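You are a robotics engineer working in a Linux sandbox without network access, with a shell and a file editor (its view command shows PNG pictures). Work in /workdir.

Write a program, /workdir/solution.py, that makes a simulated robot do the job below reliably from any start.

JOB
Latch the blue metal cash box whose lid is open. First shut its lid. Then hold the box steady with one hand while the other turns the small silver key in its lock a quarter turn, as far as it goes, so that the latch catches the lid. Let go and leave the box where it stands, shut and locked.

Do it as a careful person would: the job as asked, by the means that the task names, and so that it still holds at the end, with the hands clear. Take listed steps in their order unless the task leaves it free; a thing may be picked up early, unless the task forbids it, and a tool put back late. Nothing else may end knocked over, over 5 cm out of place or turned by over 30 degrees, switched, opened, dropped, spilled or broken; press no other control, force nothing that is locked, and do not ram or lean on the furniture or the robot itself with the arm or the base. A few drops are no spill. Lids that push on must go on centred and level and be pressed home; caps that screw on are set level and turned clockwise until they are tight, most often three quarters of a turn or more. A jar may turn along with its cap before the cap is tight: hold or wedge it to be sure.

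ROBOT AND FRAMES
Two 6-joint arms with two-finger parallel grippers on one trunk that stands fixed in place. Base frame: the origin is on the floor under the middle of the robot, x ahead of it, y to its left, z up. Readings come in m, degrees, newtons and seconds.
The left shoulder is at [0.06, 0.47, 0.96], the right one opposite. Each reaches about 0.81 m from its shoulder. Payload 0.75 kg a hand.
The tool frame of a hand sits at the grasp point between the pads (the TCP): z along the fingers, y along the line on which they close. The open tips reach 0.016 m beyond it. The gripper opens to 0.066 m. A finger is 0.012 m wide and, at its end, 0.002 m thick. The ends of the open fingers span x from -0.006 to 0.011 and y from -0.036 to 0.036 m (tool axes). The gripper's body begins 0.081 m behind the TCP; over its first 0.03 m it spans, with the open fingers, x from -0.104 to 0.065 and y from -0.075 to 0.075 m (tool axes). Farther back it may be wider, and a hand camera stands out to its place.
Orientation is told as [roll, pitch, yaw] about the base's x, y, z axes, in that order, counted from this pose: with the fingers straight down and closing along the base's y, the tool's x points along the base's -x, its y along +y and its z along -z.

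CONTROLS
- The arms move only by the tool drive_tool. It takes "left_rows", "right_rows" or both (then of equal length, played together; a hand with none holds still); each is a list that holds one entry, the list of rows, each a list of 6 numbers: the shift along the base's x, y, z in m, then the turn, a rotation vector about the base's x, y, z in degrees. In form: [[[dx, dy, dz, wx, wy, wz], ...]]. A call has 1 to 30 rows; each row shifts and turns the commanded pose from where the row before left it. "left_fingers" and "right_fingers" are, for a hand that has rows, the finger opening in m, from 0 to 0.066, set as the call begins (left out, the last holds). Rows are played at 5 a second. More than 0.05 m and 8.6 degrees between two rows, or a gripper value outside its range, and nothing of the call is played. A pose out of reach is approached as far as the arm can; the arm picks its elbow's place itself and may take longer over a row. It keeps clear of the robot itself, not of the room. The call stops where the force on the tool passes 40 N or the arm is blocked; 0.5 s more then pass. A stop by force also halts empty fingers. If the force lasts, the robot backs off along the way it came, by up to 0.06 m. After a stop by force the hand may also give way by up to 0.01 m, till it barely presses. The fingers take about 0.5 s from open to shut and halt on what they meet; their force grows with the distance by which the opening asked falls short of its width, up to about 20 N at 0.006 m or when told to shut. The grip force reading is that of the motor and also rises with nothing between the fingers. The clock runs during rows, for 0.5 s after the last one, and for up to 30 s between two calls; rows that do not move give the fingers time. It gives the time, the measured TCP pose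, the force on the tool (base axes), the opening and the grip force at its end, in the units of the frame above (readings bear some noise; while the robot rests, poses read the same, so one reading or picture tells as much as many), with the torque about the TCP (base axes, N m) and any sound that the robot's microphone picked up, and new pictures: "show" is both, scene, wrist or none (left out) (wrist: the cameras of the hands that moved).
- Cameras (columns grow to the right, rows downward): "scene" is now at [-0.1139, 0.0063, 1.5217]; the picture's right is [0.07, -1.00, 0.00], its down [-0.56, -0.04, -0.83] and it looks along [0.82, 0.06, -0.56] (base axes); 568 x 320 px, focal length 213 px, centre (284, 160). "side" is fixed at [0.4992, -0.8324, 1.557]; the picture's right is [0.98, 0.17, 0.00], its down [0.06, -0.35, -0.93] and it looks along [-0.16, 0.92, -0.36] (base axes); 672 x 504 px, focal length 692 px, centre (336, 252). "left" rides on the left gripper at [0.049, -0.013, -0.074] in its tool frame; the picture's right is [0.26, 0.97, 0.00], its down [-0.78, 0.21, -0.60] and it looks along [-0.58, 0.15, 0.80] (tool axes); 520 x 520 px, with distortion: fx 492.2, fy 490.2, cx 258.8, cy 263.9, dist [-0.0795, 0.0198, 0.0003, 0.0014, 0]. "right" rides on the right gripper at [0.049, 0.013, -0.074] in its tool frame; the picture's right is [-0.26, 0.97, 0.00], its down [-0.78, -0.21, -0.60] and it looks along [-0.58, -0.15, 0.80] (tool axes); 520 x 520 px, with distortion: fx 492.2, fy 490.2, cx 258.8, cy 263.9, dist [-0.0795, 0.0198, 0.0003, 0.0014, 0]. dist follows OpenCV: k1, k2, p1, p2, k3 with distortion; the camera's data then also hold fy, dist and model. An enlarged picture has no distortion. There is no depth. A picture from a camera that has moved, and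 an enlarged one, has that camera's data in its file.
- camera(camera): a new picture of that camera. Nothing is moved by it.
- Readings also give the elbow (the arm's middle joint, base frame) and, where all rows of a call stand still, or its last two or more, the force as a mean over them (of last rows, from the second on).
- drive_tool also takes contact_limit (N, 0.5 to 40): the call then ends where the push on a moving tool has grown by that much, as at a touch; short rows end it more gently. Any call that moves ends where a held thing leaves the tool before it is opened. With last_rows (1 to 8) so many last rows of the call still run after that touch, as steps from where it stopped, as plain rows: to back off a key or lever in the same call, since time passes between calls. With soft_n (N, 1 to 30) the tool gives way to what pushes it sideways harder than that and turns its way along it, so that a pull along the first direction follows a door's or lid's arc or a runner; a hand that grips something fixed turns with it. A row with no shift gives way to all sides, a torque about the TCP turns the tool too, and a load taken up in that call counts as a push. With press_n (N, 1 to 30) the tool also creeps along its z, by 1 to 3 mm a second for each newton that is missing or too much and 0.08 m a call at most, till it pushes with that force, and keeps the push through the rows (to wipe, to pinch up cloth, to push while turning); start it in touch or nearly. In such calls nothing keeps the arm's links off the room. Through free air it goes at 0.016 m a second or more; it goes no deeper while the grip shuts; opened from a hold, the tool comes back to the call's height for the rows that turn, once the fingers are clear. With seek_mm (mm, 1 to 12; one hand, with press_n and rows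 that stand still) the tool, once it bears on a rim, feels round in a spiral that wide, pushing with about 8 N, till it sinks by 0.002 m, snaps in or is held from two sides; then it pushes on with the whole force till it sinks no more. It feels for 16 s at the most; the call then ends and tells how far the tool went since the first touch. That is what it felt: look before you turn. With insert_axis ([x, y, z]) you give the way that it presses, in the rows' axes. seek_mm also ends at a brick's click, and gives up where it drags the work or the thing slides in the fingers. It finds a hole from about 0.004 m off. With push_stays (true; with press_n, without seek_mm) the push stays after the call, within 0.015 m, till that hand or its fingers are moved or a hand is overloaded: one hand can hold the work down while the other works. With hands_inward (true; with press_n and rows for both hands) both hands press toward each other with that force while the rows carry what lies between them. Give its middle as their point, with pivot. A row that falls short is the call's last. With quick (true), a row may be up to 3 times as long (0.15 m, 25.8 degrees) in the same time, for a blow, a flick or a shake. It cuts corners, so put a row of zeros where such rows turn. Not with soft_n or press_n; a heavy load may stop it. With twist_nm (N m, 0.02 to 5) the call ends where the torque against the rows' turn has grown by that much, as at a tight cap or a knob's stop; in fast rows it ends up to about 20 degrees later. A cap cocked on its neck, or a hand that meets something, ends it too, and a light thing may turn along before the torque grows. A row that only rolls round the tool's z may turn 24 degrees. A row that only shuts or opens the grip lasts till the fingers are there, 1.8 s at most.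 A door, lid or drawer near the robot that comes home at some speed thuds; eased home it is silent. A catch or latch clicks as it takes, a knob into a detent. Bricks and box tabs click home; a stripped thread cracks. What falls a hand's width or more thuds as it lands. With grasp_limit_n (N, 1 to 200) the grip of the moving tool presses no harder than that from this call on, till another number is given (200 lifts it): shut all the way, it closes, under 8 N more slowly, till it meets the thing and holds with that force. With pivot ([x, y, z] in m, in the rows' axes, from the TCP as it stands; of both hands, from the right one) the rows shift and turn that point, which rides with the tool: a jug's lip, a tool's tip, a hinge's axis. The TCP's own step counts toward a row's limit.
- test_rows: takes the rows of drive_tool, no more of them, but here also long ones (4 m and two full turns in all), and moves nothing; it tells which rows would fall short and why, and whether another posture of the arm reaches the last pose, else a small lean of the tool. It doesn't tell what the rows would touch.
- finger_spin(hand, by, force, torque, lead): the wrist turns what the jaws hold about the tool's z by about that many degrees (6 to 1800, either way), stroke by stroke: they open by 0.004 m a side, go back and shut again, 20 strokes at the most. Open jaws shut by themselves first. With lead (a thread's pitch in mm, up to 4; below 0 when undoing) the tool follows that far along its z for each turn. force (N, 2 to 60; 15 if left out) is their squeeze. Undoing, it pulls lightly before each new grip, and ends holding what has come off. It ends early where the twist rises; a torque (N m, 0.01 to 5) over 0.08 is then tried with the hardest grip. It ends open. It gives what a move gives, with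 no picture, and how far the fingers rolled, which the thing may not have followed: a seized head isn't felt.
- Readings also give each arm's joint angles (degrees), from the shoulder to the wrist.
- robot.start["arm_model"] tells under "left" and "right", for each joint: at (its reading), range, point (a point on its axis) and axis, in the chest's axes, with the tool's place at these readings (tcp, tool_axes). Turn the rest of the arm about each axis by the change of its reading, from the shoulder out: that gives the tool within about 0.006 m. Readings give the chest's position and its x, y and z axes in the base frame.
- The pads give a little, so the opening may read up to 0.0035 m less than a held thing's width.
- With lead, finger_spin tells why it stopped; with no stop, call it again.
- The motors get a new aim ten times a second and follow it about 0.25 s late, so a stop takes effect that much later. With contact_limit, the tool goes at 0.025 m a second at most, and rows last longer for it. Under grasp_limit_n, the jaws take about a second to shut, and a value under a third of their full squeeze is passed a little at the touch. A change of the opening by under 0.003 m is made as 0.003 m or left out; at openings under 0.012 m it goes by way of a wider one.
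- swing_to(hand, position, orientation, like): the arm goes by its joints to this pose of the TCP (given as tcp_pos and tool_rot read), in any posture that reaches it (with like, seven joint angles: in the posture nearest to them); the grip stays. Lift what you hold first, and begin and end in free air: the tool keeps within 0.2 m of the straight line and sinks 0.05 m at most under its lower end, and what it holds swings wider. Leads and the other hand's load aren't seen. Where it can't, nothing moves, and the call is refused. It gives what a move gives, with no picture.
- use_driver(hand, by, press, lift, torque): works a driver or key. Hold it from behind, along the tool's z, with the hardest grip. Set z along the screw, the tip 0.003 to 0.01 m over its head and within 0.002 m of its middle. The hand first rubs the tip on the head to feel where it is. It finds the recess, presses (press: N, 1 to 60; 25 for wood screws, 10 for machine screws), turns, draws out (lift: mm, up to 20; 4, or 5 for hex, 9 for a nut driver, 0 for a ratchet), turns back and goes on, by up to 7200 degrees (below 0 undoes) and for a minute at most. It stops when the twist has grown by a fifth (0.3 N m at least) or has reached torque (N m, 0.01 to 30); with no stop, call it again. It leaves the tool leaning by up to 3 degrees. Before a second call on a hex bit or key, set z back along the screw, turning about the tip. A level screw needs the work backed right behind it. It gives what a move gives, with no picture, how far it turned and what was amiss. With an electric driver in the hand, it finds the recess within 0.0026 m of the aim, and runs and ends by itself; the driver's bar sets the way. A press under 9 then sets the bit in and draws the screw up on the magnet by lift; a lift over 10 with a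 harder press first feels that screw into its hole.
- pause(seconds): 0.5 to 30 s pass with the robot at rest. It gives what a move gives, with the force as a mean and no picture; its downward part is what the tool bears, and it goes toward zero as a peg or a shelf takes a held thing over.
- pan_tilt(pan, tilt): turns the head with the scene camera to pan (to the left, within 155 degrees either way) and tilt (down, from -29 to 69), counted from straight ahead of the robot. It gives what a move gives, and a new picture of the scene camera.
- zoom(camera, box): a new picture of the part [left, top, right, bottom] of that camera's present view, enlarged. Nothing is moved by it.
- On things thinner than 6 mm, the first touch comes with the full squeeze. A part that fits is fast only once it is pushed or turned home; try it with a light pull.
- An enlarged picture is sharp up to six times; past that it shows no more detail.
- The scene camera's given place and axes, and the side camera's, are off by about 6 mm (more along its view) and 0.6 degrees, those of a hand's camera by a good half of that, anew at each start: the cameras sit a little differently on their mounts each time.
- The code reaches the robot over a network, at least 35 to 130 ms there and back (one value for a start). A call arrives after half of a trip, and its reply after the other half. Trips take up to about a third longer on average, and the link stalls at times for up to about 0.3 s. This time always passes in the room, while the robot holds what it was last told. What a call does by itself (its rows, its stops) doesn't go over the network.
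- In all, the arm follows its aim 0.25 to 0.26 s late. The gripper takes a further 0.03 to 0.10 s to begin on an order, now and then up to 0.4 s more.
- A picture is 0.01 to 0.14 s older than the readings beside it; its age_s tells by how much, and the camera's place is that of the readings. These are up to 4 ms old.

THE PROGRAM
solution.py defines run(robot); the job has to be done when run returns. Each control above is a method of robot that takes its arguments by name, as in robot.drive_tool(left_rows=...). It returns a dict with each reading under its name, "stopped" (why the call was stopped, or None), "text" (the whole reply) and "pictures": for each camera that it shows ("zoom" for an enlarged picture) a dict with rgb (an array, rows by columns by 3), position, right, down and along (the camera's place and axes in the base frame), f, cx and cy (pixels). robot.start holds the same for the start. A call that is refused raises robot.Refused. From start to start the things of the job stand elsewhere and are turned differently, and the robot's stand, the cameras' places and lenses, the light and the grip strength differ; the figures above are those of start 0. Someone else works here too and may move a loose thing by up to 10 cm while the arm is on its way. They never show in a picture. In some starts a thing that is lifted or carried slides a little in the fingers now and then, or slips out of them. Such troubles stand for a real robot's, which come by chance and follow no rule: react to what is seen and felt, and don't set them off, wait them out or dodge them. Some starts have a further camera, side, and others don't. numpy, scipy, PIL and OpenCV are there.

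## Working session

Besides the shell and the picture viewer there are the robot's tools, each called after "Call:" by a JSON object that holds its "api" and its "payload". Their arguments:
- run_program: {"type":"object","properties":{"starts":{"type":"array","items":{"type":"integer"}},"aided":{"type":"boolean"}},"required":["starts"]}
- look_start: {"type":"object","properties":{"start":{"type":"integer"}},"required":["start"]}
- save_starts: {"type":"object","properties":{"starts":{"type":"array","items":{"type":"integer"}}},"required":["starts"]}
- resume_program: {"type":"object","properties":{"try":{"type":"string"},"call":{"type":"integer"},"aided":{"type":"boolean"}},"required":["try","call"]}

Start 0 reads:
clock: 0.0
left_tcp_pos: [0.3003, 0.4702, 1.1578]
left_tool_rot: [0.0, 0.4, -0.1]
left_wrist_force: [-0.6, 0.4, 0.0]
left_moment: [-0.01, 0.03, -0.04]
left_gripper_width: 0.066
left_grip_force: 0.1
left_joint angles: [-0.1, -19.3, 0.0, 90.9, 0.0, 108.8, -0.2]
left_elbow: [0.0171, 0.4701, 1.2629]
right_tcp_pos: [0.3009, -0.4696, 1.1587]
right_tool_rot: [0.1, 0.3, 0.0]
right_wrist_force: [-1.0, 0.5, -1.0]
right_moment: [0.02, 0.05, 0.03]
right_gripper_width: 0.066
right_grip_force: 0.0
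right_joint angles: [0.0, -19.2, 0.0, 90.7, 0.1, 108.8, 0.0]
right_elbow: [0.017, -0.4699, 1.2631]
chest position: [-0.0001, -0.0, 0.96]
chest axes: [[1.0, 0.0, 0.0], [0.0, 1.0, 0.0], [0.0, 0.0, 1.0]]
head pan, tilt: [3.9, 34.2]
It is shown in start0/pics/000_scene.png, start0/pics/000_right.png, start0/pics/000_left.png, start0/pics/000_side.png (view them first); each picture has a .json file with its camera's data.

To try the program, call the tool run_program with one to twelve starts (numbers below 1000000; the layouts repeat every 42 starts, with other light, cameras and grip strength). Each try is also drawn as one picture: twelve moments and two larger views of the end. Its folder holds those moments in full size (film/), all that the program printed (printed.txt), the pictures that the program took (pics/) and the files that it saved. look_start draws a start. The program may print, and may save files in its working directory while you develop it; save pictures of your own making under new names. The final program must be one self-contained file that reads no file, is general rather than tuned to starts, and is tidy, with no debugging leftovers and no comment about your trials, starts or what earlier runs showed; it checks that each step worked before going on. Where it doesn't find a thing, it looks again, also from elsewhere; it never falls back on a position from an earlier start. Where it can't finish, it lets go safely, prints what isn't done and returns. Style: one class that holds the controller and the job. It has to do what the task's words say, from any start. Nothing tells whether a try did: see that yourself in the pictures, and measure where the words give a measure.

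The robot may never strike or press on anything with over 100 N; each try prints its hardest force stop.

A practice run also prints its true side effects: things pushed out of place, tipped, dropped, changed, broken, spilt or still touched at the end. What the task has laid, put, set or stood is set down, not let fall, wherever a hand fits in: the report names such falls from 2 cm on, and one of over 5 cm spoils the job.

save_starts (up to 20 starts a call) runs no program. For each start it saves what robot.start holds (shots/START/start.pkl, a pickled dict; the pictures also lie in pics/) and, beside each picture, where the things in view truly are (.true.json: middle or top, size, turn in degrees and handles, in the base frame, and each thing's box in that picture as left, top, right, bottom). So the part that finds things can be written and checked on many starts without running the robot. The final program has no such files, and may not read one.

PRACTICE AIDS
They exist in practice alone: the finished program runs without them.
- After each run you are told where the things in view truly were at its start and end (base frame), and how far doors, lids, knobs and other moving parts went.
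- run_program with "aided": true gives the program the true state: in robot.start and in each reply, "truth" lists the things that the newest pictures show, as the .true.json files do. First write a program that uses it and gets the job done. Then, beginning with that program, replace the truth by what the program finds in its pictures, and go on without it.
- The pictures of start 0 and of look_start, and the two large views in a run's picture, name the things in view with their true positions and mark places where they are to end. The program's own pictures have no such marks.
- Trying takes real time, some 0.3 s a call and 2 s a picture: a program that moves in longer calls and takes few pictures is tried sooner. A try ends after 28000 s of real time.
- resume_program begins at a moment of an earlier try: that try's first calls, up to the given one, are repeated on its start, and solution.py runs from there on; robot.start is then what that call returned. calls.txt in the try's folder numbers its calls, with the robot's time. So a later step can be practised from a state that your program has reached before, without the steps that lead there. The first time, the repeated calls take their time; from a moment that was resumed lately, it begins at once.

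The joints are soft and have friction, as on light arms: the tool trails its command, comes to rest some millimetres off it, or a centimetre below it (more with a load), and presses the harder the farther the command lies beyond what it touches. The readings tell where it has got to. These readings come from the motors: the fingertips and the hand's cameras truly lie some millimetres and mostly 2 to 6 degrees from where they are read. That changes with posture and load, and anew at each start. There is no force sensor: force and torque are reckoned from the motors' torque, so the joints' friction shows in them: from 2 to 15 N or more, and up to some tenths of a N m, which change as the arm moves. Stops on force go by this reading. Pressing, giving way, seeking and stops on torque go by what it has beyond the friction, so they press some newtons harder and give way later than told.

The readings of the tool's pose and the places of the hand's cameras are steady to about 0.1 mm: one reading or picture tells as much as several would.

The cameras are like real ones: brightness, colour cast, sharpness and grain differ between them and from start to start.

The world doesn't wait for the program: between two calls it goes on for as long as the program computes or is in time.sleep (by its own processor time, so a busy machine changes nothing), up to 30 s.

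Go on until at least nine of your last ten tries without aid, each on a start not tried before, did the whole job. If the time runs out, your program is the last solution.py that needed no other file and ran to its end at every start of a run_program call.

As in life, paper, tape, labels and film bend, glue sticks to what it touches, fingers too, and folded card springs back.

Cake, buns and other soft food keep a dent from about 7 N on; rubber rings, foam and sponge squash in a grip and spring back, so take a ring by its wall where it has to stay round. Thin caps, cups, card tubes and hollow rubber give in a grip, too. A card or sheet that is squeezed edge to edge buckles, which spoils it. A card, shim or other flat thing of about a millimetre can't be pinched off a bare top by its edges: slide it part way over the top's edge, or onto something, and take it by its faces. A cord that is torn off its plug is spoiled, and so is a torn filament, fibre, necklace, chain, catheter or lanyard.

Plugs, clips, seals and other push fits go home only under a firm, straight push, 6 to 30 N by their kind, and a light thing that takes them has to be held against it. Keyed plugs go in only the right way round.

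```bash
cd /workdir; ls -laR . | head -50; for f in start0/pics/*.json; do echo $f; cat $f; echo; done; python3 -V; nproc; free -g
```

```text
.:
total 16
drwxr-xr-x  4 agent agent 4096 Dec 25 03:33 .
drwxr-xr-x 22 root  root  4096 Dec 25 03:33 ..
drwxr-xr-x  2 agent agent 4096 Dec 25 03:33 pics
drwxr-xr-x  3 agent agent 4096 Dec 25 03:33 start0

./pics:
total 8
drwxr-xr-x 2 agent agent 4096 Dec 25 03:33 .
drwxr-xr-x 4 agent agent 4096 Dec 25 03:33 ..

./start0:
total 12
drwxr-xr-x 3 agent agent 4096 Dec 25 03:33 .
drwxr-xr-x 4 agent agent 4096 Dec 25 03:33 ..
drwxr-xr-x 2 agent agent 4096 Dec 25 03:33 pics

./start0/pics:
total 1360
drwxr-xr-x 2 agent agent   4096 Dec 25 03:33 .
drwxr-xr-x 3 agent agent   4096 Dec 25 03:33 ..
-rw-r--r-- 1 agent agent    275 Jan  1  1970 000_left.json
-rw-r--r-- 1 agent agent 255807 Jan  1  1970 000_left.png
-rw-r--r-- 1 agent agent    277 Jan  1  1970 000_right.json
-rw-r--r-- 1 agent agent 373922 Jan  1  1970 000_right.png
-rw-r--r-- 1 agent agent    199 Jan  1  1970 000_scene.json
-rw-r--r-- 1 agent agent 286582 Jan  1  1970 000_scene.png
-rw-r--r-- 1 agent agent    197 Jan  1  1970 000_side.json
-rw-r--r-- 1 agent agent 442844 Jan  1  1970 000_side.png
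start0/pics/000_left.json
{"position": [0.2528, 0.4575, 1.2322], "right": [-0.2552, 0.9669, 0.0009], "down": [0.7801, 0.2053, 0.591], "along": [0.5712, 0.1515, -0.8067], "f": 492.2, "cx": 258.8, "cy": 263.9, "fy": 490.2, "dist": [-0.0795, 0.0198, 0.0003, 0.0014, 0], "model": "radial", "age_s": 0.041}
start0/pics/000_right.json
{"position": [0.2529, -0.4574, 1.2333], "right": [0.2565, 0.9666, 0.0006], "down": [0.7786, -0.207, 0.5923], "along": [0.5726, -0.1515, -0.8057], "f": 492.2, "cx": 258.8, "cy": 263.9, "fy": 490.2, "dist": [-0.0795, 0.0198, 0.0003, 0.0014, 0], "model": "radial", "age_s": 0.031}
start0/pics/000_scene.json
{"position": [-0.1139, 0.0063, 1.5217], "right": [0.0684, -0.9977, 0.0], "down": [-0.5612, -0.0385, -0.8268], "along": [0.8249, 0.0566, -0.5625], "f": 213.1, "cx": 284.0, "cy": 160.0, "age_s": 0.026}
start0/pics/000_side.json
{"position": [0.4992, -0.8324, 1.557], "right": [0.9848, 0.1736, 0.0], "down": [0.0621, -0.3524, -0.9338], "along": [-0.1621, 0.9196, -0.3579], "f": 692.4, "cx": 336.0, "cy": 252.0, "age_s": 0.036}
Python 3.13.15
2
               total        used        free      shared  buff/cache   available
Mem:               3           0           3           0           0           3
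Swap:              0           0           0
```

View /workdir/start0/pics/000_scene.png

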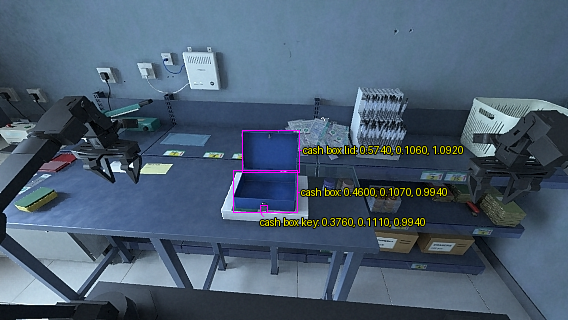

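View /workdir/start0/pics/000_side.png

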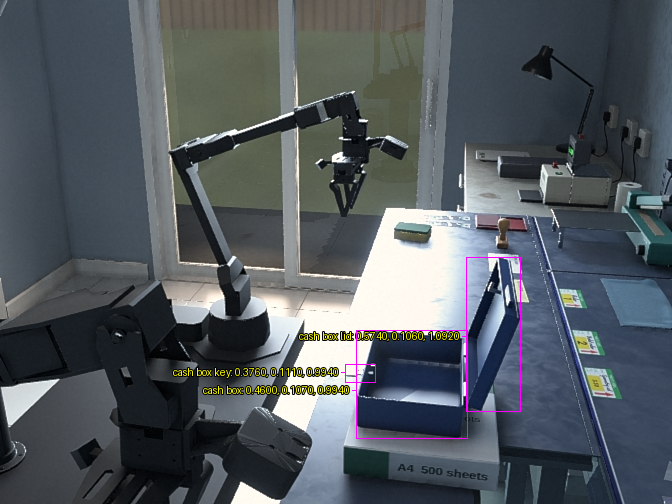

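View /workdir/start0/pics/000_left.png

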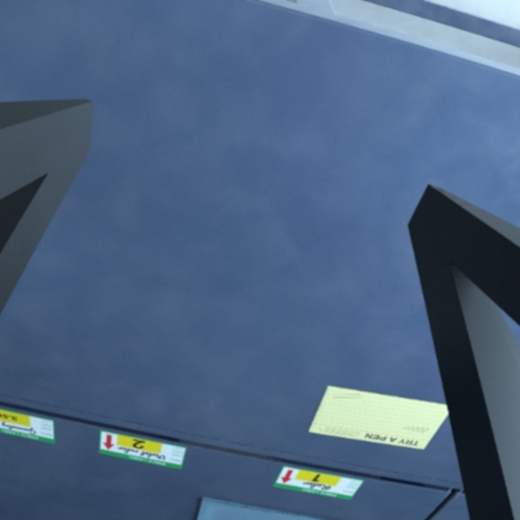

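View /workdir/start0/pics/000_right.png

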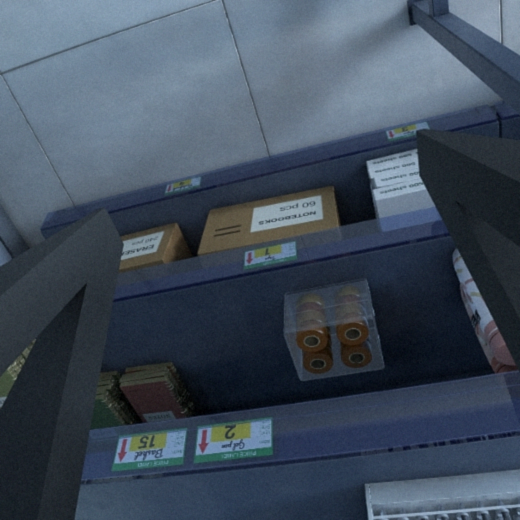

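Call:
{"api": "save_starts", "payload": {"starts": [0,1,2,3,4,5,6,7,8,9,10,11,12,13,14,15,16,17,18,19]}}

```text
shots/0: start.pkl, pics/000_scene.true.json, pics/000_right.true.json, pics/000_left.true.json, pics/000_side.true.json
shots/1: start.pkl, pics/000_scene.true.json, pics/000_right.true.json, pics/000_left.true.json, pics/000_side.true.json
shots/2: start.pkl, pics/000_scene.true.json, pics/000_right.true.json, pics/000_left.true.json, pics/000_side.true.json
shots/3: start.pkl, pics/000_scene.true.json, pics/000_right.true.json, pics/000_left.true.json, pics/000_side.true.json
shots/4: start.pkl, pics/000_scene.true.json, pics/000_right.true.json, pics/000_left.true.json, pics/000_side.true.json
shots/5: start.pkl, pics/000_scene.true.json, pics/000_right.true.json, pics/000_left.true.json, pics/000_side.true.json
shots/6: start.pkl, pics/000_scene.true.json, pics/000_right.true.json, pics/000_left.true.json, pics/000_side.true.json
shots/7: start.pkl, pics/000_scene.true.json, pics/000_right.true.json, pics/000_left.true.json, pics/000_side.true.json
shots/8: start.pkl, pics/000_scene.true.json, pics/000_right.true.json, pics/000_left.true.json, pics/000_side.true.json
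shots/9: start.pkl, pics/000_scene.true.json, pics/000_right.true.json, pics/000_left.true.json, pics/000_side.true.json
shots/10: start.pkl, pics/000_scene.true.json, pics/000_right.true.json, pics/000_left.true.json, pics/000_side.true.json
shots/11: start.pkl, pics/000_scene.true.json, pics/000_right.true.json, pics/000_left.true.json, pics/000_side.true.json
shots/12: start.pkl, pics/000_scene.true.json, pics/000_right.true.json, pics/000_left.true.json, pics/000_side.true.json
shots/13: start.pkl, pics/000_scene.true.json, pics/000_right.true.json, pics/000_left.true.json, pics/000_side.true.json
shots/14: start.pkl, pics/000_scene.true.json, pics/000_right.true.json, pics/000_left.true.json, pics/000_side.true.json
shots/15: start.pkl, pics/000_scene.true.json, pics/000_right.true.json, pics/000_left.true.json, pics/000_side.true.json
shots/16: start.pkl, pics/000_scene.true.json, pics/000_right.true.json, pics/000_left.true.json, pics/000_side.true.json
shots/17: start.pkl, pics/000_scene.true.json, pics/000_right.true.json, pics/000_left.true.json, pics/000_side.true.json
shots/18: start.pkl, pics/000_scene.true.json, pics/000_right.true.json, pics/000_left.true.json, pics/000_side.true.json
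shots/19: start.pkl, pics/000_scene.true.json, pics/000_right.true.json, pics/000_left.true.json, pics/000_side.true.json
```

```bash
cd /workdir; ls shots/0 shots/0/pics; cat shots/0/pics/000_scene.true.json; echo; cat shots/0/pics/000_side.true.json; echo; python3 -c "
import pickle
d=pickle.load(open('shots/0/start.pkl','rb'))
for k,v in d.items():
    if k=='pictures':
        for c,p in v.items(): print(c,{a:(b if a!='rgb' else b.shape) for a,b in p.items()})
    else: print(k,':',v)
"
```

```text
shots/0:
pics
start.pkl

shots/0/pics:
000_left.json
000_left.png
000_left.true.json
000_right.json
000_right.png
000_right.true.json
000_scene.json
000_scene.png
000_scene.true.json
000_side.json
000_side.png
000_side.true.json
{"time_s": 0.0, "things": [{"name": "cash box lid", "centre": [0.574, 0.106, 1.092], "handles": [[0.586, 0.05, 1.173]], "moves": "turns", "axis": [0.0, 1.0, 0.0], "pivot": [0.537, 0.107, 1.02], "now": 105.0, "shut_open": [0.0, 105.0], "box": [242, 130, 299, 172]}, {"name": "cash box", "centre": [0.46, 0.107, 0.994], "size": [0.21, 0.15, 0.052], "yaw": -90.0, "tilt": 0, "foot_top_z": [0.968, 1.02], "box": [233, 170, 297, 212]}, {"name": "cash box key", "centre": [0.376, 0.111, 0.994], "handles": [[0.363, 0.107, 0.996]], "moves": "turns", "axis": [-1.0, 0.0, 0.0], "pivot": [0.385, 0.107, 0.996], "now": 90.0, "shut_open": [0.0, 90.0], "box": [260, 205, 267, 212]}]}
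{"time_s": 0.0, "things": [{"name": "cash box lid", "centre": [0.574, 0.106, 1.092], "handles": [[0.586, 0.05, 1.173]], "moves": "turns", "axis": [0.0, 1.0, 0.0], "pivot": [0.537, 0.107, 1.02], "now": 105.0, "shut_open": [0.0, 105.0], "box": [466, 257, 520, 411]}, {"name": "cash box", "centre": [0.46, 0.107, 0.994], "size": [0.21, 0.15, 0.052], "yaw": -90.0, "tilt": 0, "foot_top_z": [0.968, 1.02], "box": [356, 330, 467, 438]}, {"name": "cash box key", "centre": [0.376, 0.111, 0.994], "handles": [[0.363, 0.107, 0.996]], "moves": "turns", "axis": [-1.0, 0.0, 0.0], "pivot": [0.385, 0.107, 0.996], "now": 90.0, "shut_open": [0.0, 90.0], "box": [345, 364, 375, 382]}]}
stopped : None
text : clock: 0.0
left_tcp_pos: [0.3003, 0.4702, 1.1578]
left_tool_rot: [0.0, 0.4, -0.1]
left_wrist_force: [-0.6, 0.4, 0.0]
left_moment: [-0.01, 0.03, -0.04]
left_gripper_width: 0.066
left_grip_force: 0.1
left_joint angles: [-0.1, -19.3, 0.0, 90.9, 0.0, 108.8, -0.2]
left_elbow: [0.0171, 0.4701, 1.2629]
right_tcp_pos: [0.3009, -0.4696, 1.1587]
right_tool_rot: [0.1, 0.3, 0.0]
right_wrist_force: [-1.0, 0.5, -1.0]
right_moment: [0.02, 0.05, 0.03]
right_gripper_width: 0.066
right_grip_force: 0.0
right_joint angles: [0.0, -19.2, 0.0, 90.7, 0.1, 108.8, 0.0]
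right_elbow: [0.017, -0.4699, 1.2631]
chest position: [-0.0001, -0.0, 0.96]
chest axes: [[1.0, 0.0, 0.0], [0.0, 1.0, 0.0], [0.0, 0.0, 1.0]]
head pan, tilt: [3.9, 34.2]
clock : 0.0
left_tcp_pos : [0.3003, 0.4702, 1.1578]
left_tool_rot : [0.0, 0.4, -0.1]
left_wrist_force : [-0.6, 0.4, 0.0]
left_moment : [-0.01, 0.03, -0.04]
left_gripper_width : 0.066
left_grip_force : 0.1
left_joint angles : [-0.1, -19.3, 0.0, 90.9, 0.0, 108.8, -0.2]
left_elbow : [0.0171, 0.4701, 1.2629]
right_tcp_pos : [0.3009, -0.4696, 1.1587]
right_tool_rot : [0.1, 0.3, 0.0]
right_wrist_force : [-1.0, 0.5, -1.0]
right_moment : [0.02, 0.05, 0.03]
right_gripper_width : 0.066
right_grip_force : 0.0
right_joint angles : [0.0, -19.2, 0.0, 90.7, 0.1, 108.8, 0.0]
right_elbow : [0.017, -0.4699, 1.2631]
chest position : [-0.0001, -0.0, 0.96]
chest axes : [[1.0, 0.0, 0.0], [0.0, 1.0, 0.0], [0.0, 0.0, 1.0]]
head pan, tilt : [3.9, 34.2]
scene {'position': array([-0.1139,  0.0063,  1.5217]), 'right': array([ 0.0684, -0.9977,  0.    ]), 'down': array([-0.5612, -0.0385, -0.8268]), 'along': array([ 0.8249,  0.0566, -0.5625]), 'f': 213.1, 'cx': 284.0, 'cy': 160.0, 'age_s': 0.026, 'rgb': (320, 568, 3)}
right {'position': array([ 0.2529, -0.4574,  1.2333]), 'right': array([2.565e-01, 9.666e-01, 6.000e-04]), 'down': array([ 0.7786, -0.207 ,  0.5923]), 'along': array([ 0.5726, -0.1515, -0.8057]), 'f': 492.2, 'cx': 258.8, 'cy': 263.9, 'fy': 490.2, 'dist': array([-0.0795,  0.0198,  0.0003,  0.0014,  0.    ]), 'model': 'radial', 'age_s': 0.031, 'rgb': (520, 520, 3)}
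left {'position': array([0.2528, 0.4575, 1.2322]), 'right': array([-2.552e-01,  9.669e-01,  9.000e-04]), 'down': array([0.7801, 0.2053, 0.591 ]), 'along': array([ 0.5712,  0.1515, -0.8067]), 'f': 492.2, 'cx': 258.8, 'cy': 263.9, 'fy': 490.2, 'dist': array([-0.0795,  0.0198,  0.0003,  0.0014,  0.    ]), 'model': 'radial', 'age_s': 0.041, 'rgb': (520, 520, 3)}
side {'position': array([ 0.4992, -0.8324,  1.557 ]), 'right': array([0.9848, 0.1736, 0.    ]), 'down': array([ 0.0621, -0.3524, -0.9338]), 'along': array([-0.1621,  0.9196, -0.3579]), 'f': 692.4, 'cx': 336.0, 'cy': 252.0, 'age_s': 0.036, 'rgb': (504, 672, 3)}
arm_model : {'left': {'at': [-0.1, -19.27, 0.0, 90.85, 0.04, 108.82, -0.2], 'range': [[-175.0, 175.0], [-104.0, 70.0], [0.0, 0.0], [2.0, 178.0], [-175.0, 175.0], [-105.0, 126.0], [-175.0, 175.0]], 'point': [[0.06, 0.47, -0.048], [0.06, 0.47, 0.0], [0.06, 0.47, 0.0], [0.0172, 0.4699, 0.3028], [0.2069, 0.4703, 0.366], [0.3018, 0.4704, 0.3976], [0.3011, 0.4704, 0.2929]], 'axis': [[0.0, 0.0, -1.0], [-0.0017, 1.0, 0.0], [0.0, 0.0, 0.0], [-0.0017, 1.0, 0.0], [-0.9488, -0.0016, -0.316], [-0.0015, 1.0, -0.0006], [0.007, 0.0006, 1.0]], 'slides': [False, False, False, False, False, False, False], 'tcp': [0.3005, 0.4703, 0.1979], 'tool_axes': [[-1.0, 0.0012, 0.0062], [0.0012, 1.0, -0.0006], [-0.0062, -0.0006, -1.0]]}, 'right': {'at': [-0.04, -19.22, 0.0, 90.68, 0.15, 108.85, 0.01], 'range': [[-175.0, 175.0], [-104.0, 70.0], [0.0, 0.0], [2.0, 178.0], [-175.0, 175.0], [-105.0, 126.0], [-175.0, 175.0]], 'point': [[0.06, -0.47, -0.0481], [0.06, -0.47, 0.0], [0.06, -0.47, 0.0], [0.0175, -0.47, 0.3029], [0.2071, -0.4701, 0.3665], [0.3019, -0.4702, 0.3983], [0.3013, -0.4699, 0.2936]], 'axis': [[0.0, 0.0, 1.0], [0.0006, 1.0, 0.0], [0.0, 0.0, 0.0], [0.0006, 1.0, 0.0], [0.9481, -0.0006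, 0.3181], [-0.0002, 1.0, 0.0024], [-0.0053, 0.0024, -1.0]], 'slides': [False, False, False, False, False, False, False], 'tcp': [0.3009, -0.4697, 0.1986], 'tool_axes': [[-1.0, 0.0009, 0.0045], [0.0009, 1.0, 0.0024], [-0.0045, 0.0024, -1.0]]}}
```

```bash
cd /workdir; cat > summ.py <<'E'
import pickle,json,glob,os,sys
import numpy as np
for s in sorted(int(os.path.basename(p)) for p in glob.glob('shots/*')):
    d=pickle.load(open(f'shots/{s}/start.pkl','rb'))
    t={x['name']:x for x in json.load(open(f'shots/{s}/pics/000_scene.true.json'))['things']}
    b=t.get('cash box'); l=t.get('cash box lid'); k=t.get('cash box key')
    print(s,list(d['pictures']),d['chest position'],d['head pan, tilt'],'L',d['left_tcp_pos'])
    print('   box',b['centre'],b['size'],b['yaw'],b['foot_top_z'],'lid',l['now'],l['pivot'],l['handles'],l['shut_open'],'key',k and (k['pivot'],k['handles'],k['axis'],k['now'],k['shut_open']), [n for n in t if not n.startswith('cash box')])
E
python3 summ.py
python3 - <<'E'
from PIL import Image
ims=[Image.open(f'/workdir/shots/{s}/pics/000_scene.png') for s in range(20)]
for k in range(2):
    W=Image.new('RGB',(568*3,320*4))
    for i,im in enumerate(ims[k*12:k*12+12]): W.paste(im,((i%3)*568,(i//3)*320))
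    W.save(f'/workdir/pics/m{k}.png')
E
```

```text
0 ['scene', 'right', 'left', 'side'] [-0.0001, -0.0, 0.96] [3.9, 34.2] L [0.3003, 0.4702, 1.1578]
   box [0.46, 0.107, 0.994] [0.21, 0.15, 0.052] -90.0 [0.968, 1.02] lid 105.0 [0.537, 0.107, 1.02] [[0.586, 0.05, 1.173]] [0.0, 105.0] key ([0.385, 0.107, 0.996], [[0.363, 0.107, 0.996]], [-1.0, 0.0, 0.0], 90.0, [0.0, 90.0]) []
1 ['scene', 'right', 'left', 'side'] [0.0001, -0.0, 0.96] [17.3, 41.4] L [0.3004, 0.4699, 1.1578]
   box [0.46, 0.067, 0.994] [0.21, 0.15, 0.052] -90.0 [0.968, 1.02] lid 105.0 [0.537, 0.067, 1.02] [[0.586, 0.01, 1.173]] [0.0, 105.0] key ([0.385, 0.067, 0.996], [[0.363, 0.067, 0.996]], [-1.0, 0.0, 0.0], 90.0, [0.0, 90.0]) ['sponge', 'pen test card', 'stock card']
2 ['scene', 'right', 'left', 'side'] [-0.0001, 0.0001, 0.9599] [6.1, 37.0] L [0.3006, 0.4705, 1.1578]
   box [0.578, -0.002, 0.994] [0.21, 0.15, 0.052] -135.0 [0.968, 1.02] lid 105.0 [0.632, -0.057, 1.02] [[0.626, -0.131, 1.173]] [0.0, 105.0] key ([0.525, 0.051, 0.996], [[0.509, 0.066, 0.996]], [-0.71, 0.71, 0.0], 90.0, [0.0, 90.0]) ['pen button', 'pocket clip', 'gel pen']
3 ['scene', 'right', 'left', 'side'] [0.0001, 0.0001, 0.9601] [25.7, 42.7] L [0.3005, 0.4705, 1.1579]
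   box [0.41, 0.134, 0.994] [0.21, 0.15, 0.052] -90.0 [0.968, 1.02] lid 105.0 [0.487, 0.134, 1.02] [[0.536, 0.077, 1.173]] [0.0, 105.0] key ([0.335, 0.134, 0.996], [[0.313, 0.134, 0.996]], [-1.0, 0.0, 0.0], 90.0, [0.0, 90.0]) ['paper ream', 'pen test card']
4 ['scene', 'right', 'left', 'side'] [-0.0001, 0.0, 0.9601] [-6.8, 44.1] L [0.3006, 0.4698, 1.1582]
   box [0.51, -0.145, 0.994] [0.21, 0.15, 0.052] -90.0 [0.968, 1.02] lid 105.0 [0.587, -0.145, 1.02] [[0.636, -0.202, 1.173]] [0.0, 105.0] key ([0.435, -0.145, 0.996], [[0.413, -0.145, 0.996]], [-1.0, 0.0, 0.0], 90.0, [0.0, 90.0]) ['sponge']
5 ['scene', 'right', 'left', 'side'] [-0.0001, 0.0, 0.96] [-16.8, 33.3] L [0.3006, 0.4702, 1.1578]
   box [0.549, -0.15, 0.994] [0.21, 0.15, 0.052] -90.0 [0.968, 1.02] lid 105.0 [0.626, -0.15, 1.02] [[0.675, -0.207, 1.173]] [0.0, 105.0] key ([0.474, -0.15, 0.996], [[0.452, -0.15, 0.996]], [-1.0, 0.0, 0.0], 90.0, [0.0, 90.0]) ['sponge', 'stock card', 'rubber stamp', 'pen test card']
6 ['scene', 'right', 'left', 'side'] [-0.0001, -0.0, 0.96] [-1.0, 31.9] L [0.3005, 0.4702, 1.1579]
   box [0.515, -0.065, 0.994] [0.21, 0.15, 0.052] -135.0 [0.968, 1.02] lid 105.0 [0.569, -0.12, 1.02] [[0.563, -0.194, 1.173]] [0.0, 105.0] key ([0.462, -0.012, 0.996], [[0.446, 0.004, 0.996]], [-0.71, 0.71, 0.0], 90.0, [0.0, 90.0]) ['pen button', 'pocket clip']
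7 ['scene', 'right', 'left', 'side'] [0.0, 0.0001, 0.9601] [-22.2, 40.8] L [0.3004, 0.4694, 1.1579]
   box [0.406, -0.05, 0.994] [0.21, 0.15, 0.052] -90.0 [0.968, 1.02] lid 105.0 [0.483, -0.05, 1.02] [[0.532, -0.107, 1.173]] [0.0, 105.0] key ([0.331, -0.05, 0.996], [[0.309, -0.05, 0.996]], [-1.0, 0.0, 0.0], 90.0, [0.0, 90.0]) ['sponge']
8 ['scene', 'right', 'left', 'side'] [0.0, 0.0001, 0.9599] [2.3, 35.0] L [0.3001, 0.4697, 1.1582]
   box [0.46, 0.141, 0.994] [0.21, 0.15, 0.052] -90.0 [0.968, 1.02] lid 105.0 [0.537, 0.141, 1.02] [[0.586, 0.084, 1.173]] [0.0, 105.0] key ([0.385, 0.141, 0.996], [[0.363, 0.141, 0.996]], [-1.0, 0.0, 0.0], 90.0, [0.0, 90.0]) ['pen test card', 'paper ream']
9 ['scene', 'right', 'left', 'side'] [-0.0001, -0.0002, 0.96] [1.3, 45.0] L [0.3005, 0.47, 1.1581]
   box [0.46, 0.065, 0.994] [0.21, 0.15, 0.052] -90.0 [0.968, 1.02] lid 105.0 [0.537, 0.065, 1.02] [[0.586, 0.008, 1.173]] [0.0, 105.0] key ([0.385, 0.065, 0.996], [[0.363, 0.065, 0.996]], [-1.0, 0.0, 0.0], 90.0, [0.0, 90.0]) ['sponge', 'stock card', 'pen test card', 'rubber stamp', 'unsealed ruler']
10 ['scene', 'right', 'left', 'side'] [0.0001, -0.0001, 0.9601] [15.9, 34.7] L [0.3003, 0.4695, 1.1584]
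   box [0.41, 0.108, 0.994] [0.21, 0.15, 0.052] -90.0 [0.968, 1.02] lid 105.0 [0.487, 0.108, 1.02] [[0.536, 0.051, 1.173]] [0.0, 105.0] key ([0.335, 0.108, 0.996], [[0.313, 0.108, 0.996]], [-1.0, 0.0, 0.0], 90.0, [0.0, 90.0]) ['sponge', 'pen test card', 'stock card', 'rubber stamp', 'paper ream']
11 ['scene', 'right', 'left', 'side'] [-0.0002, -0.0, 0.9599] [-18.2, 34.6] L [0.3004, 0.4703, 1.1581]
   box [0.576, -0.011, 0.994] [0.21, 0.15, 0.052] -135.0 [0.968, 1.02] lid 105.0 [0.631, -0.065, 1.02] [[0.625, -0.14, 1.173]] [0.0, 105.0] key ([0.523, 0.042, 0.996], [[0.508, 0.058, 0.996]], [-0.71, 0.71, 0.0], 90.0, [0.0, 90.0]) ['pen button', 'gel pen']
12 ['scene', 'right', 'left', 'side'] [0.0, -0.0, 0.96] [-19.9, 41.9] L [0.3004, 0.4704, 1.1584]
   box [0.41, -0.06, 0.994] [0.21, 0.15, 0.052] -90.0 [0.968, 1.02] lid 105.0 [0.487, -0.06, 1.02] [[0.536, -0.117, 1.173]] [0.0, 105.0] key ([0.335, -0.06, 0.996], [[0.313, -0.06, 0.996]], [-1.0, 0.0, 0.0], 90.0, [0.0, 90.0]) ['sponge', 'stock card', 'rubber stamp', 'unsealed ruler', 'pen test card']
13 ['scene', 'right', 'left', 'side'] [0.0002, 0.0001, 0.9599] [14.6, 45.2] L [0.3006, 0.4695, 1.1582]
   box [0.46, 0.068, 0.994] [0.21, 0.15, 0.052] -90.0 [0.968, 1.02] lid 105.0 [0.537, 0.068, 1.02] [[0.586, 0.011, 1.173]] [0.0, 105.0] key ([0.385, 0.068, 0.996], [[0.363, 0.068, 0.996]], [-1.0, 0.0, 0.0], 90.0, [0.0, 90.0]) ['sponge', 'pen test card', 'stock card']
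14 ['scene', 'right', 'left', 'side'] [0.0002, 0.0001, 0.9601] [-12.9, 34.6] L [0.3003, 0.4702, 1.1581]
   box [0.51, -0.081, 0.994] [0.21, 0.15, 0.052] -90.0 [0.968, 1.02] lid 105.0 [0.587, -0.081, 1.02] [[0.636, -0.138, 1.173]] [0.0, 105.0] key ([0.435, -0.081, 0.996], [[0.413, -0.081, 0.996]], [-1.0, 0.0, 0.0], 90.0, [0.0, 90.0]) ['sponge']
15 ['scene', 'right', 'left', 'side'] [0.0, 0.0001, 0.96] [-15.2, 45.0] L [0.3004, 0.4701, 1.1583]
   box [0.557, -0.15, 0.994] [0.21, 0.15, 0.052] -90.0 [0.968, 1.02] lid 105.0 [0.634, -0.15, 1.02] [[0.683, -0.207, 1.173]] [0.0, 105.0] key ([0.482, -0.15, 0.996], [[0.46, -0.15, 0.996]], [-1.0, 0.0, 0.0], 90.0, [0.0, 90.0]) ['sponge', 'stock card', 'rubber stamp', 'unsealed ruler', 'pen test card']
16 ['scene', 'right', 'left', 'side'] [0.0, -0.0, 0.9599] [-2.9, 36.5] L [0.3004, 0.4702, 1.158]
   box [0.46, 0.11, 0.994] [0.21, 0.15, 0.052] -90.0 [0.968, 1.02] lid 105.0 [0.537, 0.11, 1.02] [[0.586, 0.053, 1.173]] [0.0, 105.0] key ([0.385, 0.11, 0.996], [[0.363, 0.11, 0.996]], [-1.0, 0.0, 0.0], 90.0, [0.0, 90.0]) ['sponge', 'pen test card', 'stock card']
17 ['scene', 'right', 'left', 'side'] [0.0, -0.0001, 0.9599] [-12.9, 45.3] L [0.3003, 0.4699, 1.1578]
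   box [0.46, -0.055, 0.994] [0.21, 0.15, 0.052] -90.0 [0.968, 1.02] lid 105.0 [0.537, -0.055, 1.02] [[0.586, -0.112, 1.173]] [0.0, 105.0] key ([0.385, -0.055, 0.996], [[0.363, -0.055, 0.996]], [-1.0, 0.0, 0.0], 90.0, [0.0, 90.0]) ['sponge', 'unsealed ruler', 'rubber stamp', 'stock card']
18 ['scene', 'right', 'left', 'side'] [-0.0, 0.0002, 0.9599] [-8.1, 45.8] L [0.3007, 0.4702, 1.1579]
   box [0.41, 0.052, 0.994] [0.21, 0.15, 0.052] -90.0 [0.968, 1.02] lid 105.0 [0.487, 0.052, 1.02] [[0.536, -0.005, 1.173]] [0.0, 105.0] key ([0.335, 0.052, 0.996], [[0.313, 0.052, 0.996]], [-1.0, 0.0, 0.0], 90.0, [0.0, 90.0]) ['pen test card']
19 ['scene', 'right', 'left', 'side'] [0.0001, 0.0001, 0.9599] [-22.7, 25.1] L [0.3003, 0.4703, 1.1581]
   box [0.612, -0.039, 0.994] [0.21, 0.15, 0.052] -135.0 [0.968, 1.02] lid 105.0 [0.666, -0.093, 1.02] [[0.66, -0.168, 1.173]] [0.0, 105.0] key ([0.559, 0.014, 0.996], [[0.543, 0.03, 0.996]], [-0.71, 0.71, 0.0], 90.0, [0.0, 90.0]) ['pen button', 'pocket clip', 'gel pen']
```

View /workdir/pics/m0.png

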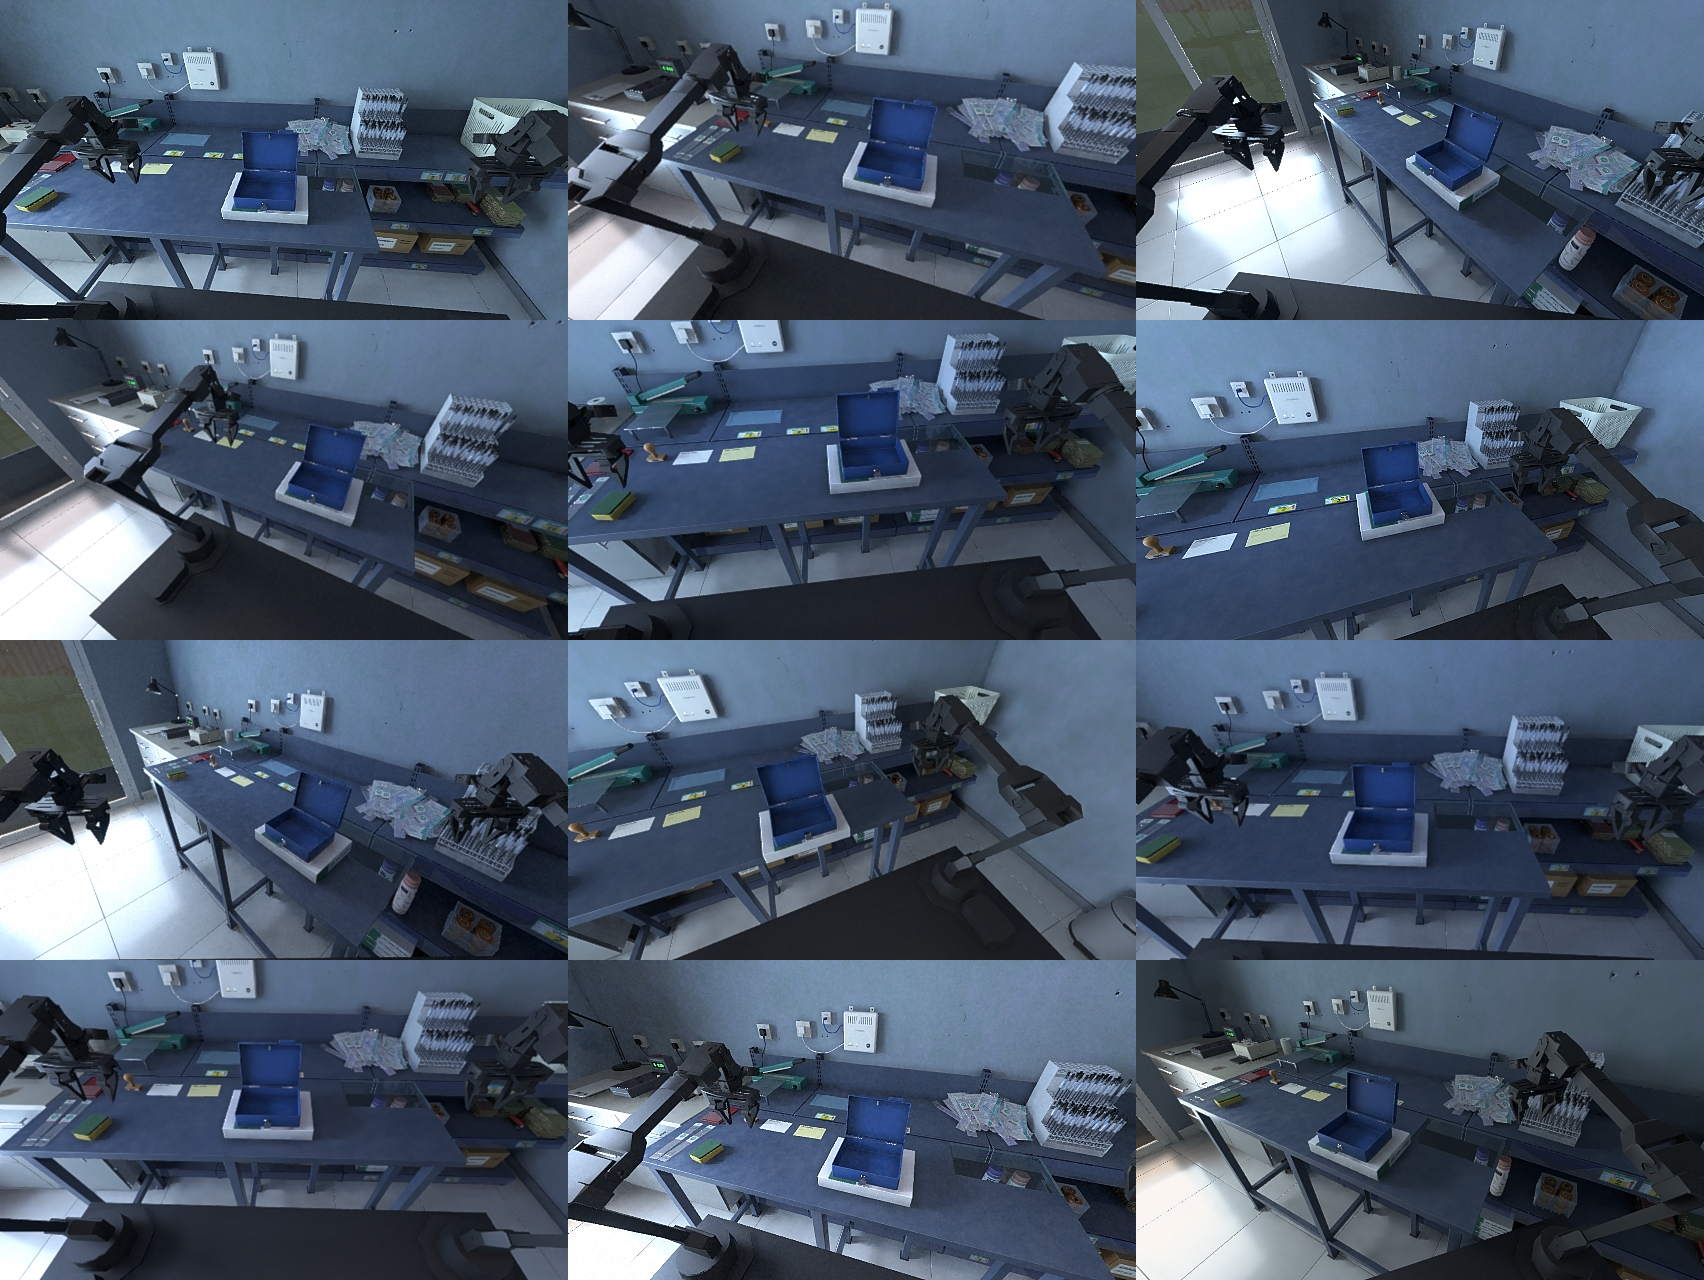

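View /workdir/pics/m1.png

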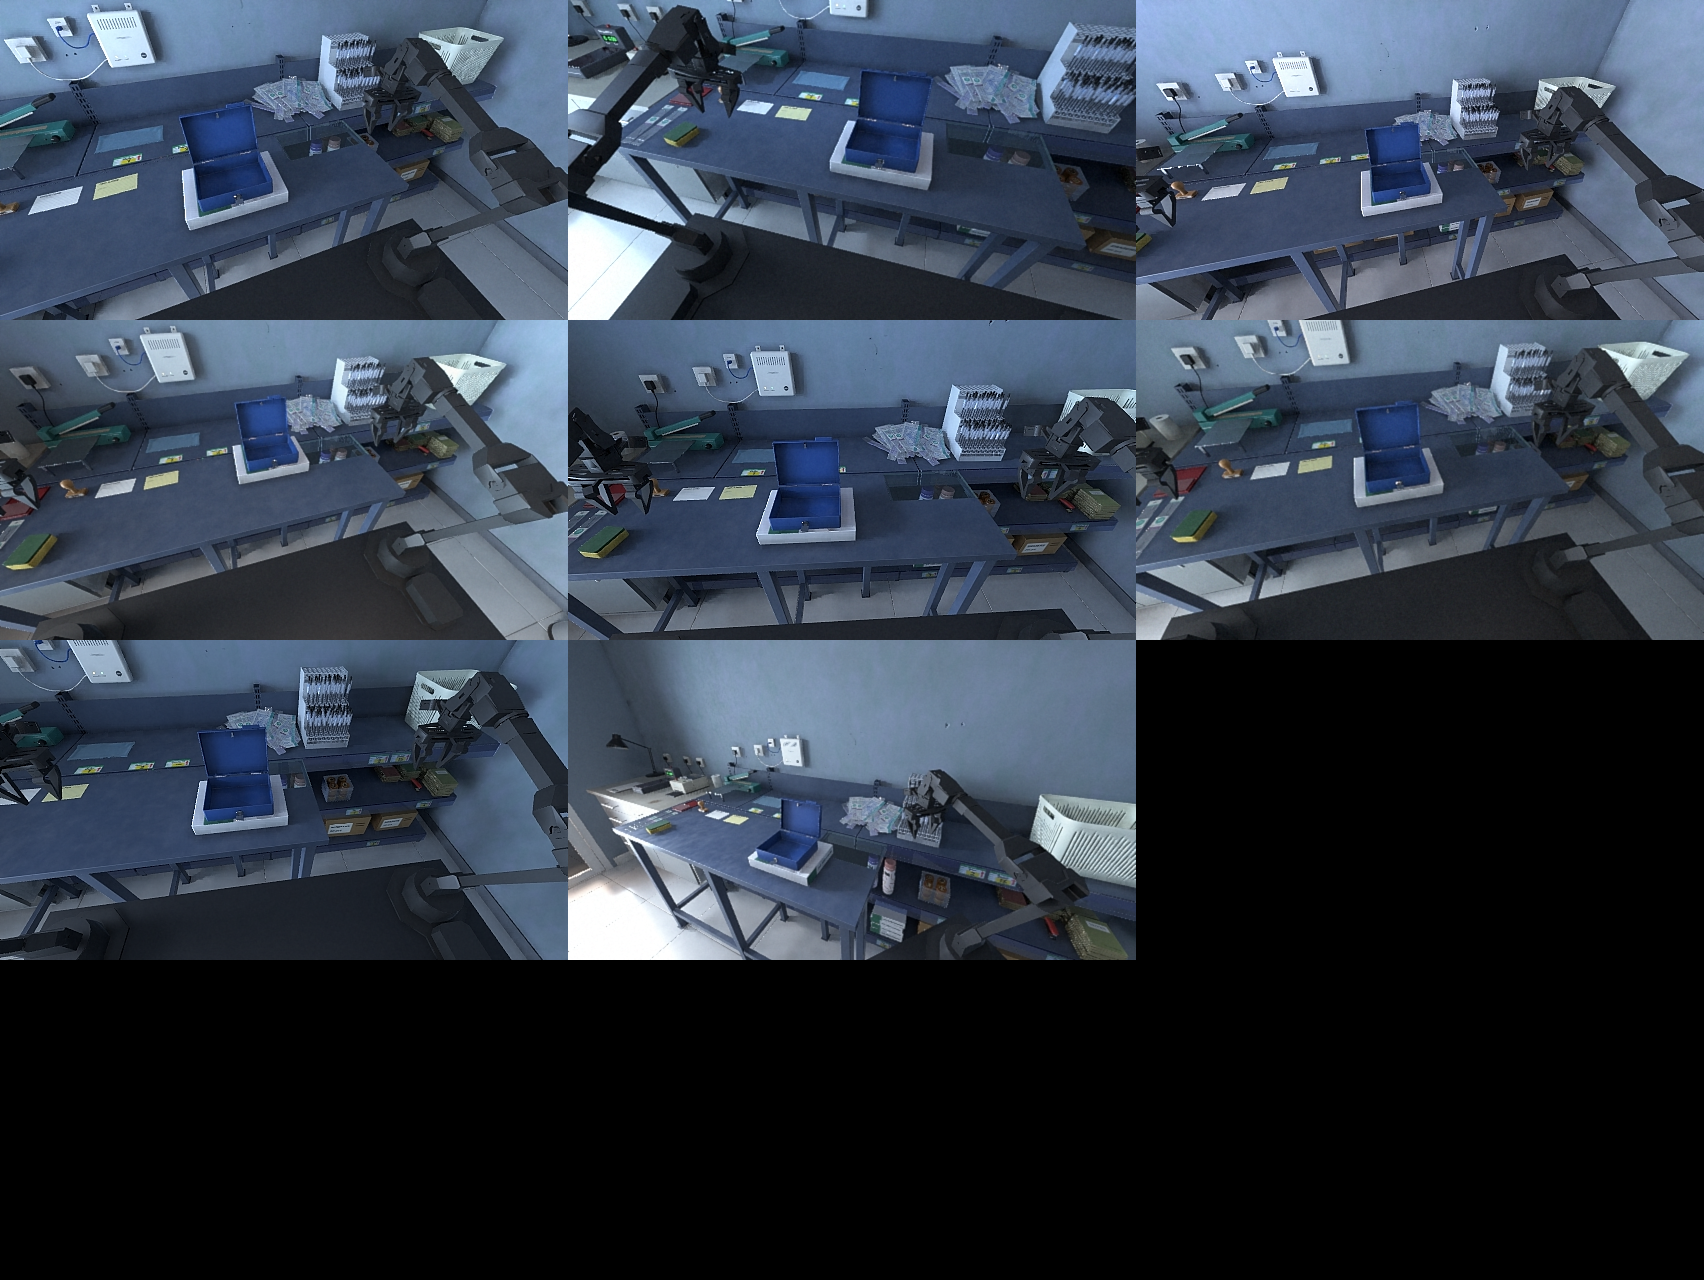

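Call:
{"api": "save_starts", "payload": {"starts": [20,21,22,23,24,25,26,27,28,29,30,31,32,33,34,35,36,37,38,39]}}

```text
shots/20: start.pkl, pics/000_scene.true.json, pics/000_right.true.json, pics/000_left.true.json, pics/000_side.true.json
shots/21: start.pkl, pics/000_scene.true.json, pics/000_right.true.json, pics/000_left.true.json, pics/000_side.true.json
shots/22: start.pkl, pics/000_scene.true.json, pics/000_right.true.json, pics/000_left.true.json, pics/000_side.true.json
shots/23: start.pkl, pics/000_scene.true.json, pics/000_right.true.json, pics/000_left.true.json, pics/000_side.true.json
shots/24: start.pkl, pics/000_scene.true.json, pics/000_right.true.json, pics/000_left.true.json, pics/000_side.true.json
shots/25: start.pkl, pics/000_scene.true.json, pics/000_right.true.json, pics/000_left.true.json, pics/000_side.true.json
shots/26: start.pkl, pics/000_scene.true.json, pics/000_right.true.json, pics/000_left.true.json, pics/000_side.true.json
shots/27: start.pkl, pics/000_scene.true.json, pics/000_right.true.json, pics/000_left.true.json, pics/000_side.true.json
shots/28: start.pkl, pics/000_scene.true.json, pics/000_right.true.json, pics/000_left.true.json, pics/000_side.true.json
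shots/29: start.pkl, pics/000_scene.true.json, pics/000_right.true.json, pics/000_left.true.json, pics/000_side.true.json
shots/30: start.pkl, pics/000_scene.true.json, pics/000_right.true.json, pics/000_left.true.json, pics/000_side.true.json
shots/31: start.pkl, pics/000_scene.true.json, pics/000_right.true.json, pics/000_left.true.json, pics/000_side.true.json
shots/32: start.pkl, pics/000_scene.true.json, pics/000_right.true.json, pics/000_left.true.json, pics/000_side.true.json
shots/33: start.pkl, pics/000_scene.true.json, pics/000_right.true.json, pics/000_left.true.json, pics/000_side.true.json
shots/34: start.pkl, pics/000_scene.true.json, pics/000_right.true.json, pics/000_left.true.json, pics/000_side.true.json
shots/35: start.pkl, pics/000_scene.true.json, pics/000_right.true.json, pics/000_left.true.json, pics/000_side.true.json
shots/36: start.pkl, pics/000_scene.true.json, pics/000_right.true.json, pics/000_left.true.json, pics/000_side.true.json
shots/37: start.pkl, pics/000_scene.true.json, pics/000_right.true.json, pics/000_left.true.json, pics/000_side.true.json
shots/38: start.pkl, pics/000_scene.true.json, pics/000_right.true.json, pics/000_left.true.json, pics/000_side.true.json
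shots/39: start.pkl, pics/000_scene.true.json, pics/000_right.true.json, pics/000_left.true.json, pics/000_side.true.json
```

Call:
{"api": "save_starts", "payload": {"starts": [40,41,42,43,44,1000,1001,5002,5003,77777]}}

```text
shots/40: start.pkl, pics/000_scene.true.json, pics/000_right.true.json, pics/000_left.true.json, pics/000_side.true.json
shots/41: start.pkl, pics/000_scene.true.json, pics/000_right.true.json, pics/000_left.true.json, pics/000_side.true.json
shots/42: start.pkl, pics/000_scene.true.json, pics/000_right.true.json, pics/000_left.true.json, pics/000_side.true.json
shots/43: start.pkl, pics/000_scene.true.json, pics/000_right.true.json, pics/000_left.true.json, pics/000_side.true.json
shots/44: start.pkl, pics/000_scene.true.json, pics/000_right.true.json, pics/000_left.true.json, pics/000_side.true.json
shots/1000: start.pkl, pics/000_scene.true.json, pics/000_right.true.json, pics/000_left.true.json, pics/000_side.true.json
shots/1001: start.pkl, pics/000_scene.true.json, pics/000_right.true.json, pics/000_left.true.json, pics/000_side.true.json
shots/5002: start.pkl, pics/000_scene.true.json, pics/000_right.true.json, pics/000_left.true.json, pics/000_side.true.json
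shots/5003: start.pkl, pics/000_scene.true.json, pics/000_right.true.json, pics/000_left.true.json, pics/000_side.true.json
shots/77777: start.pkl, pics/000_scene.true.json, pics/000_right.true.json, pics/000_left.true.json, pics/000_side.true.json
```

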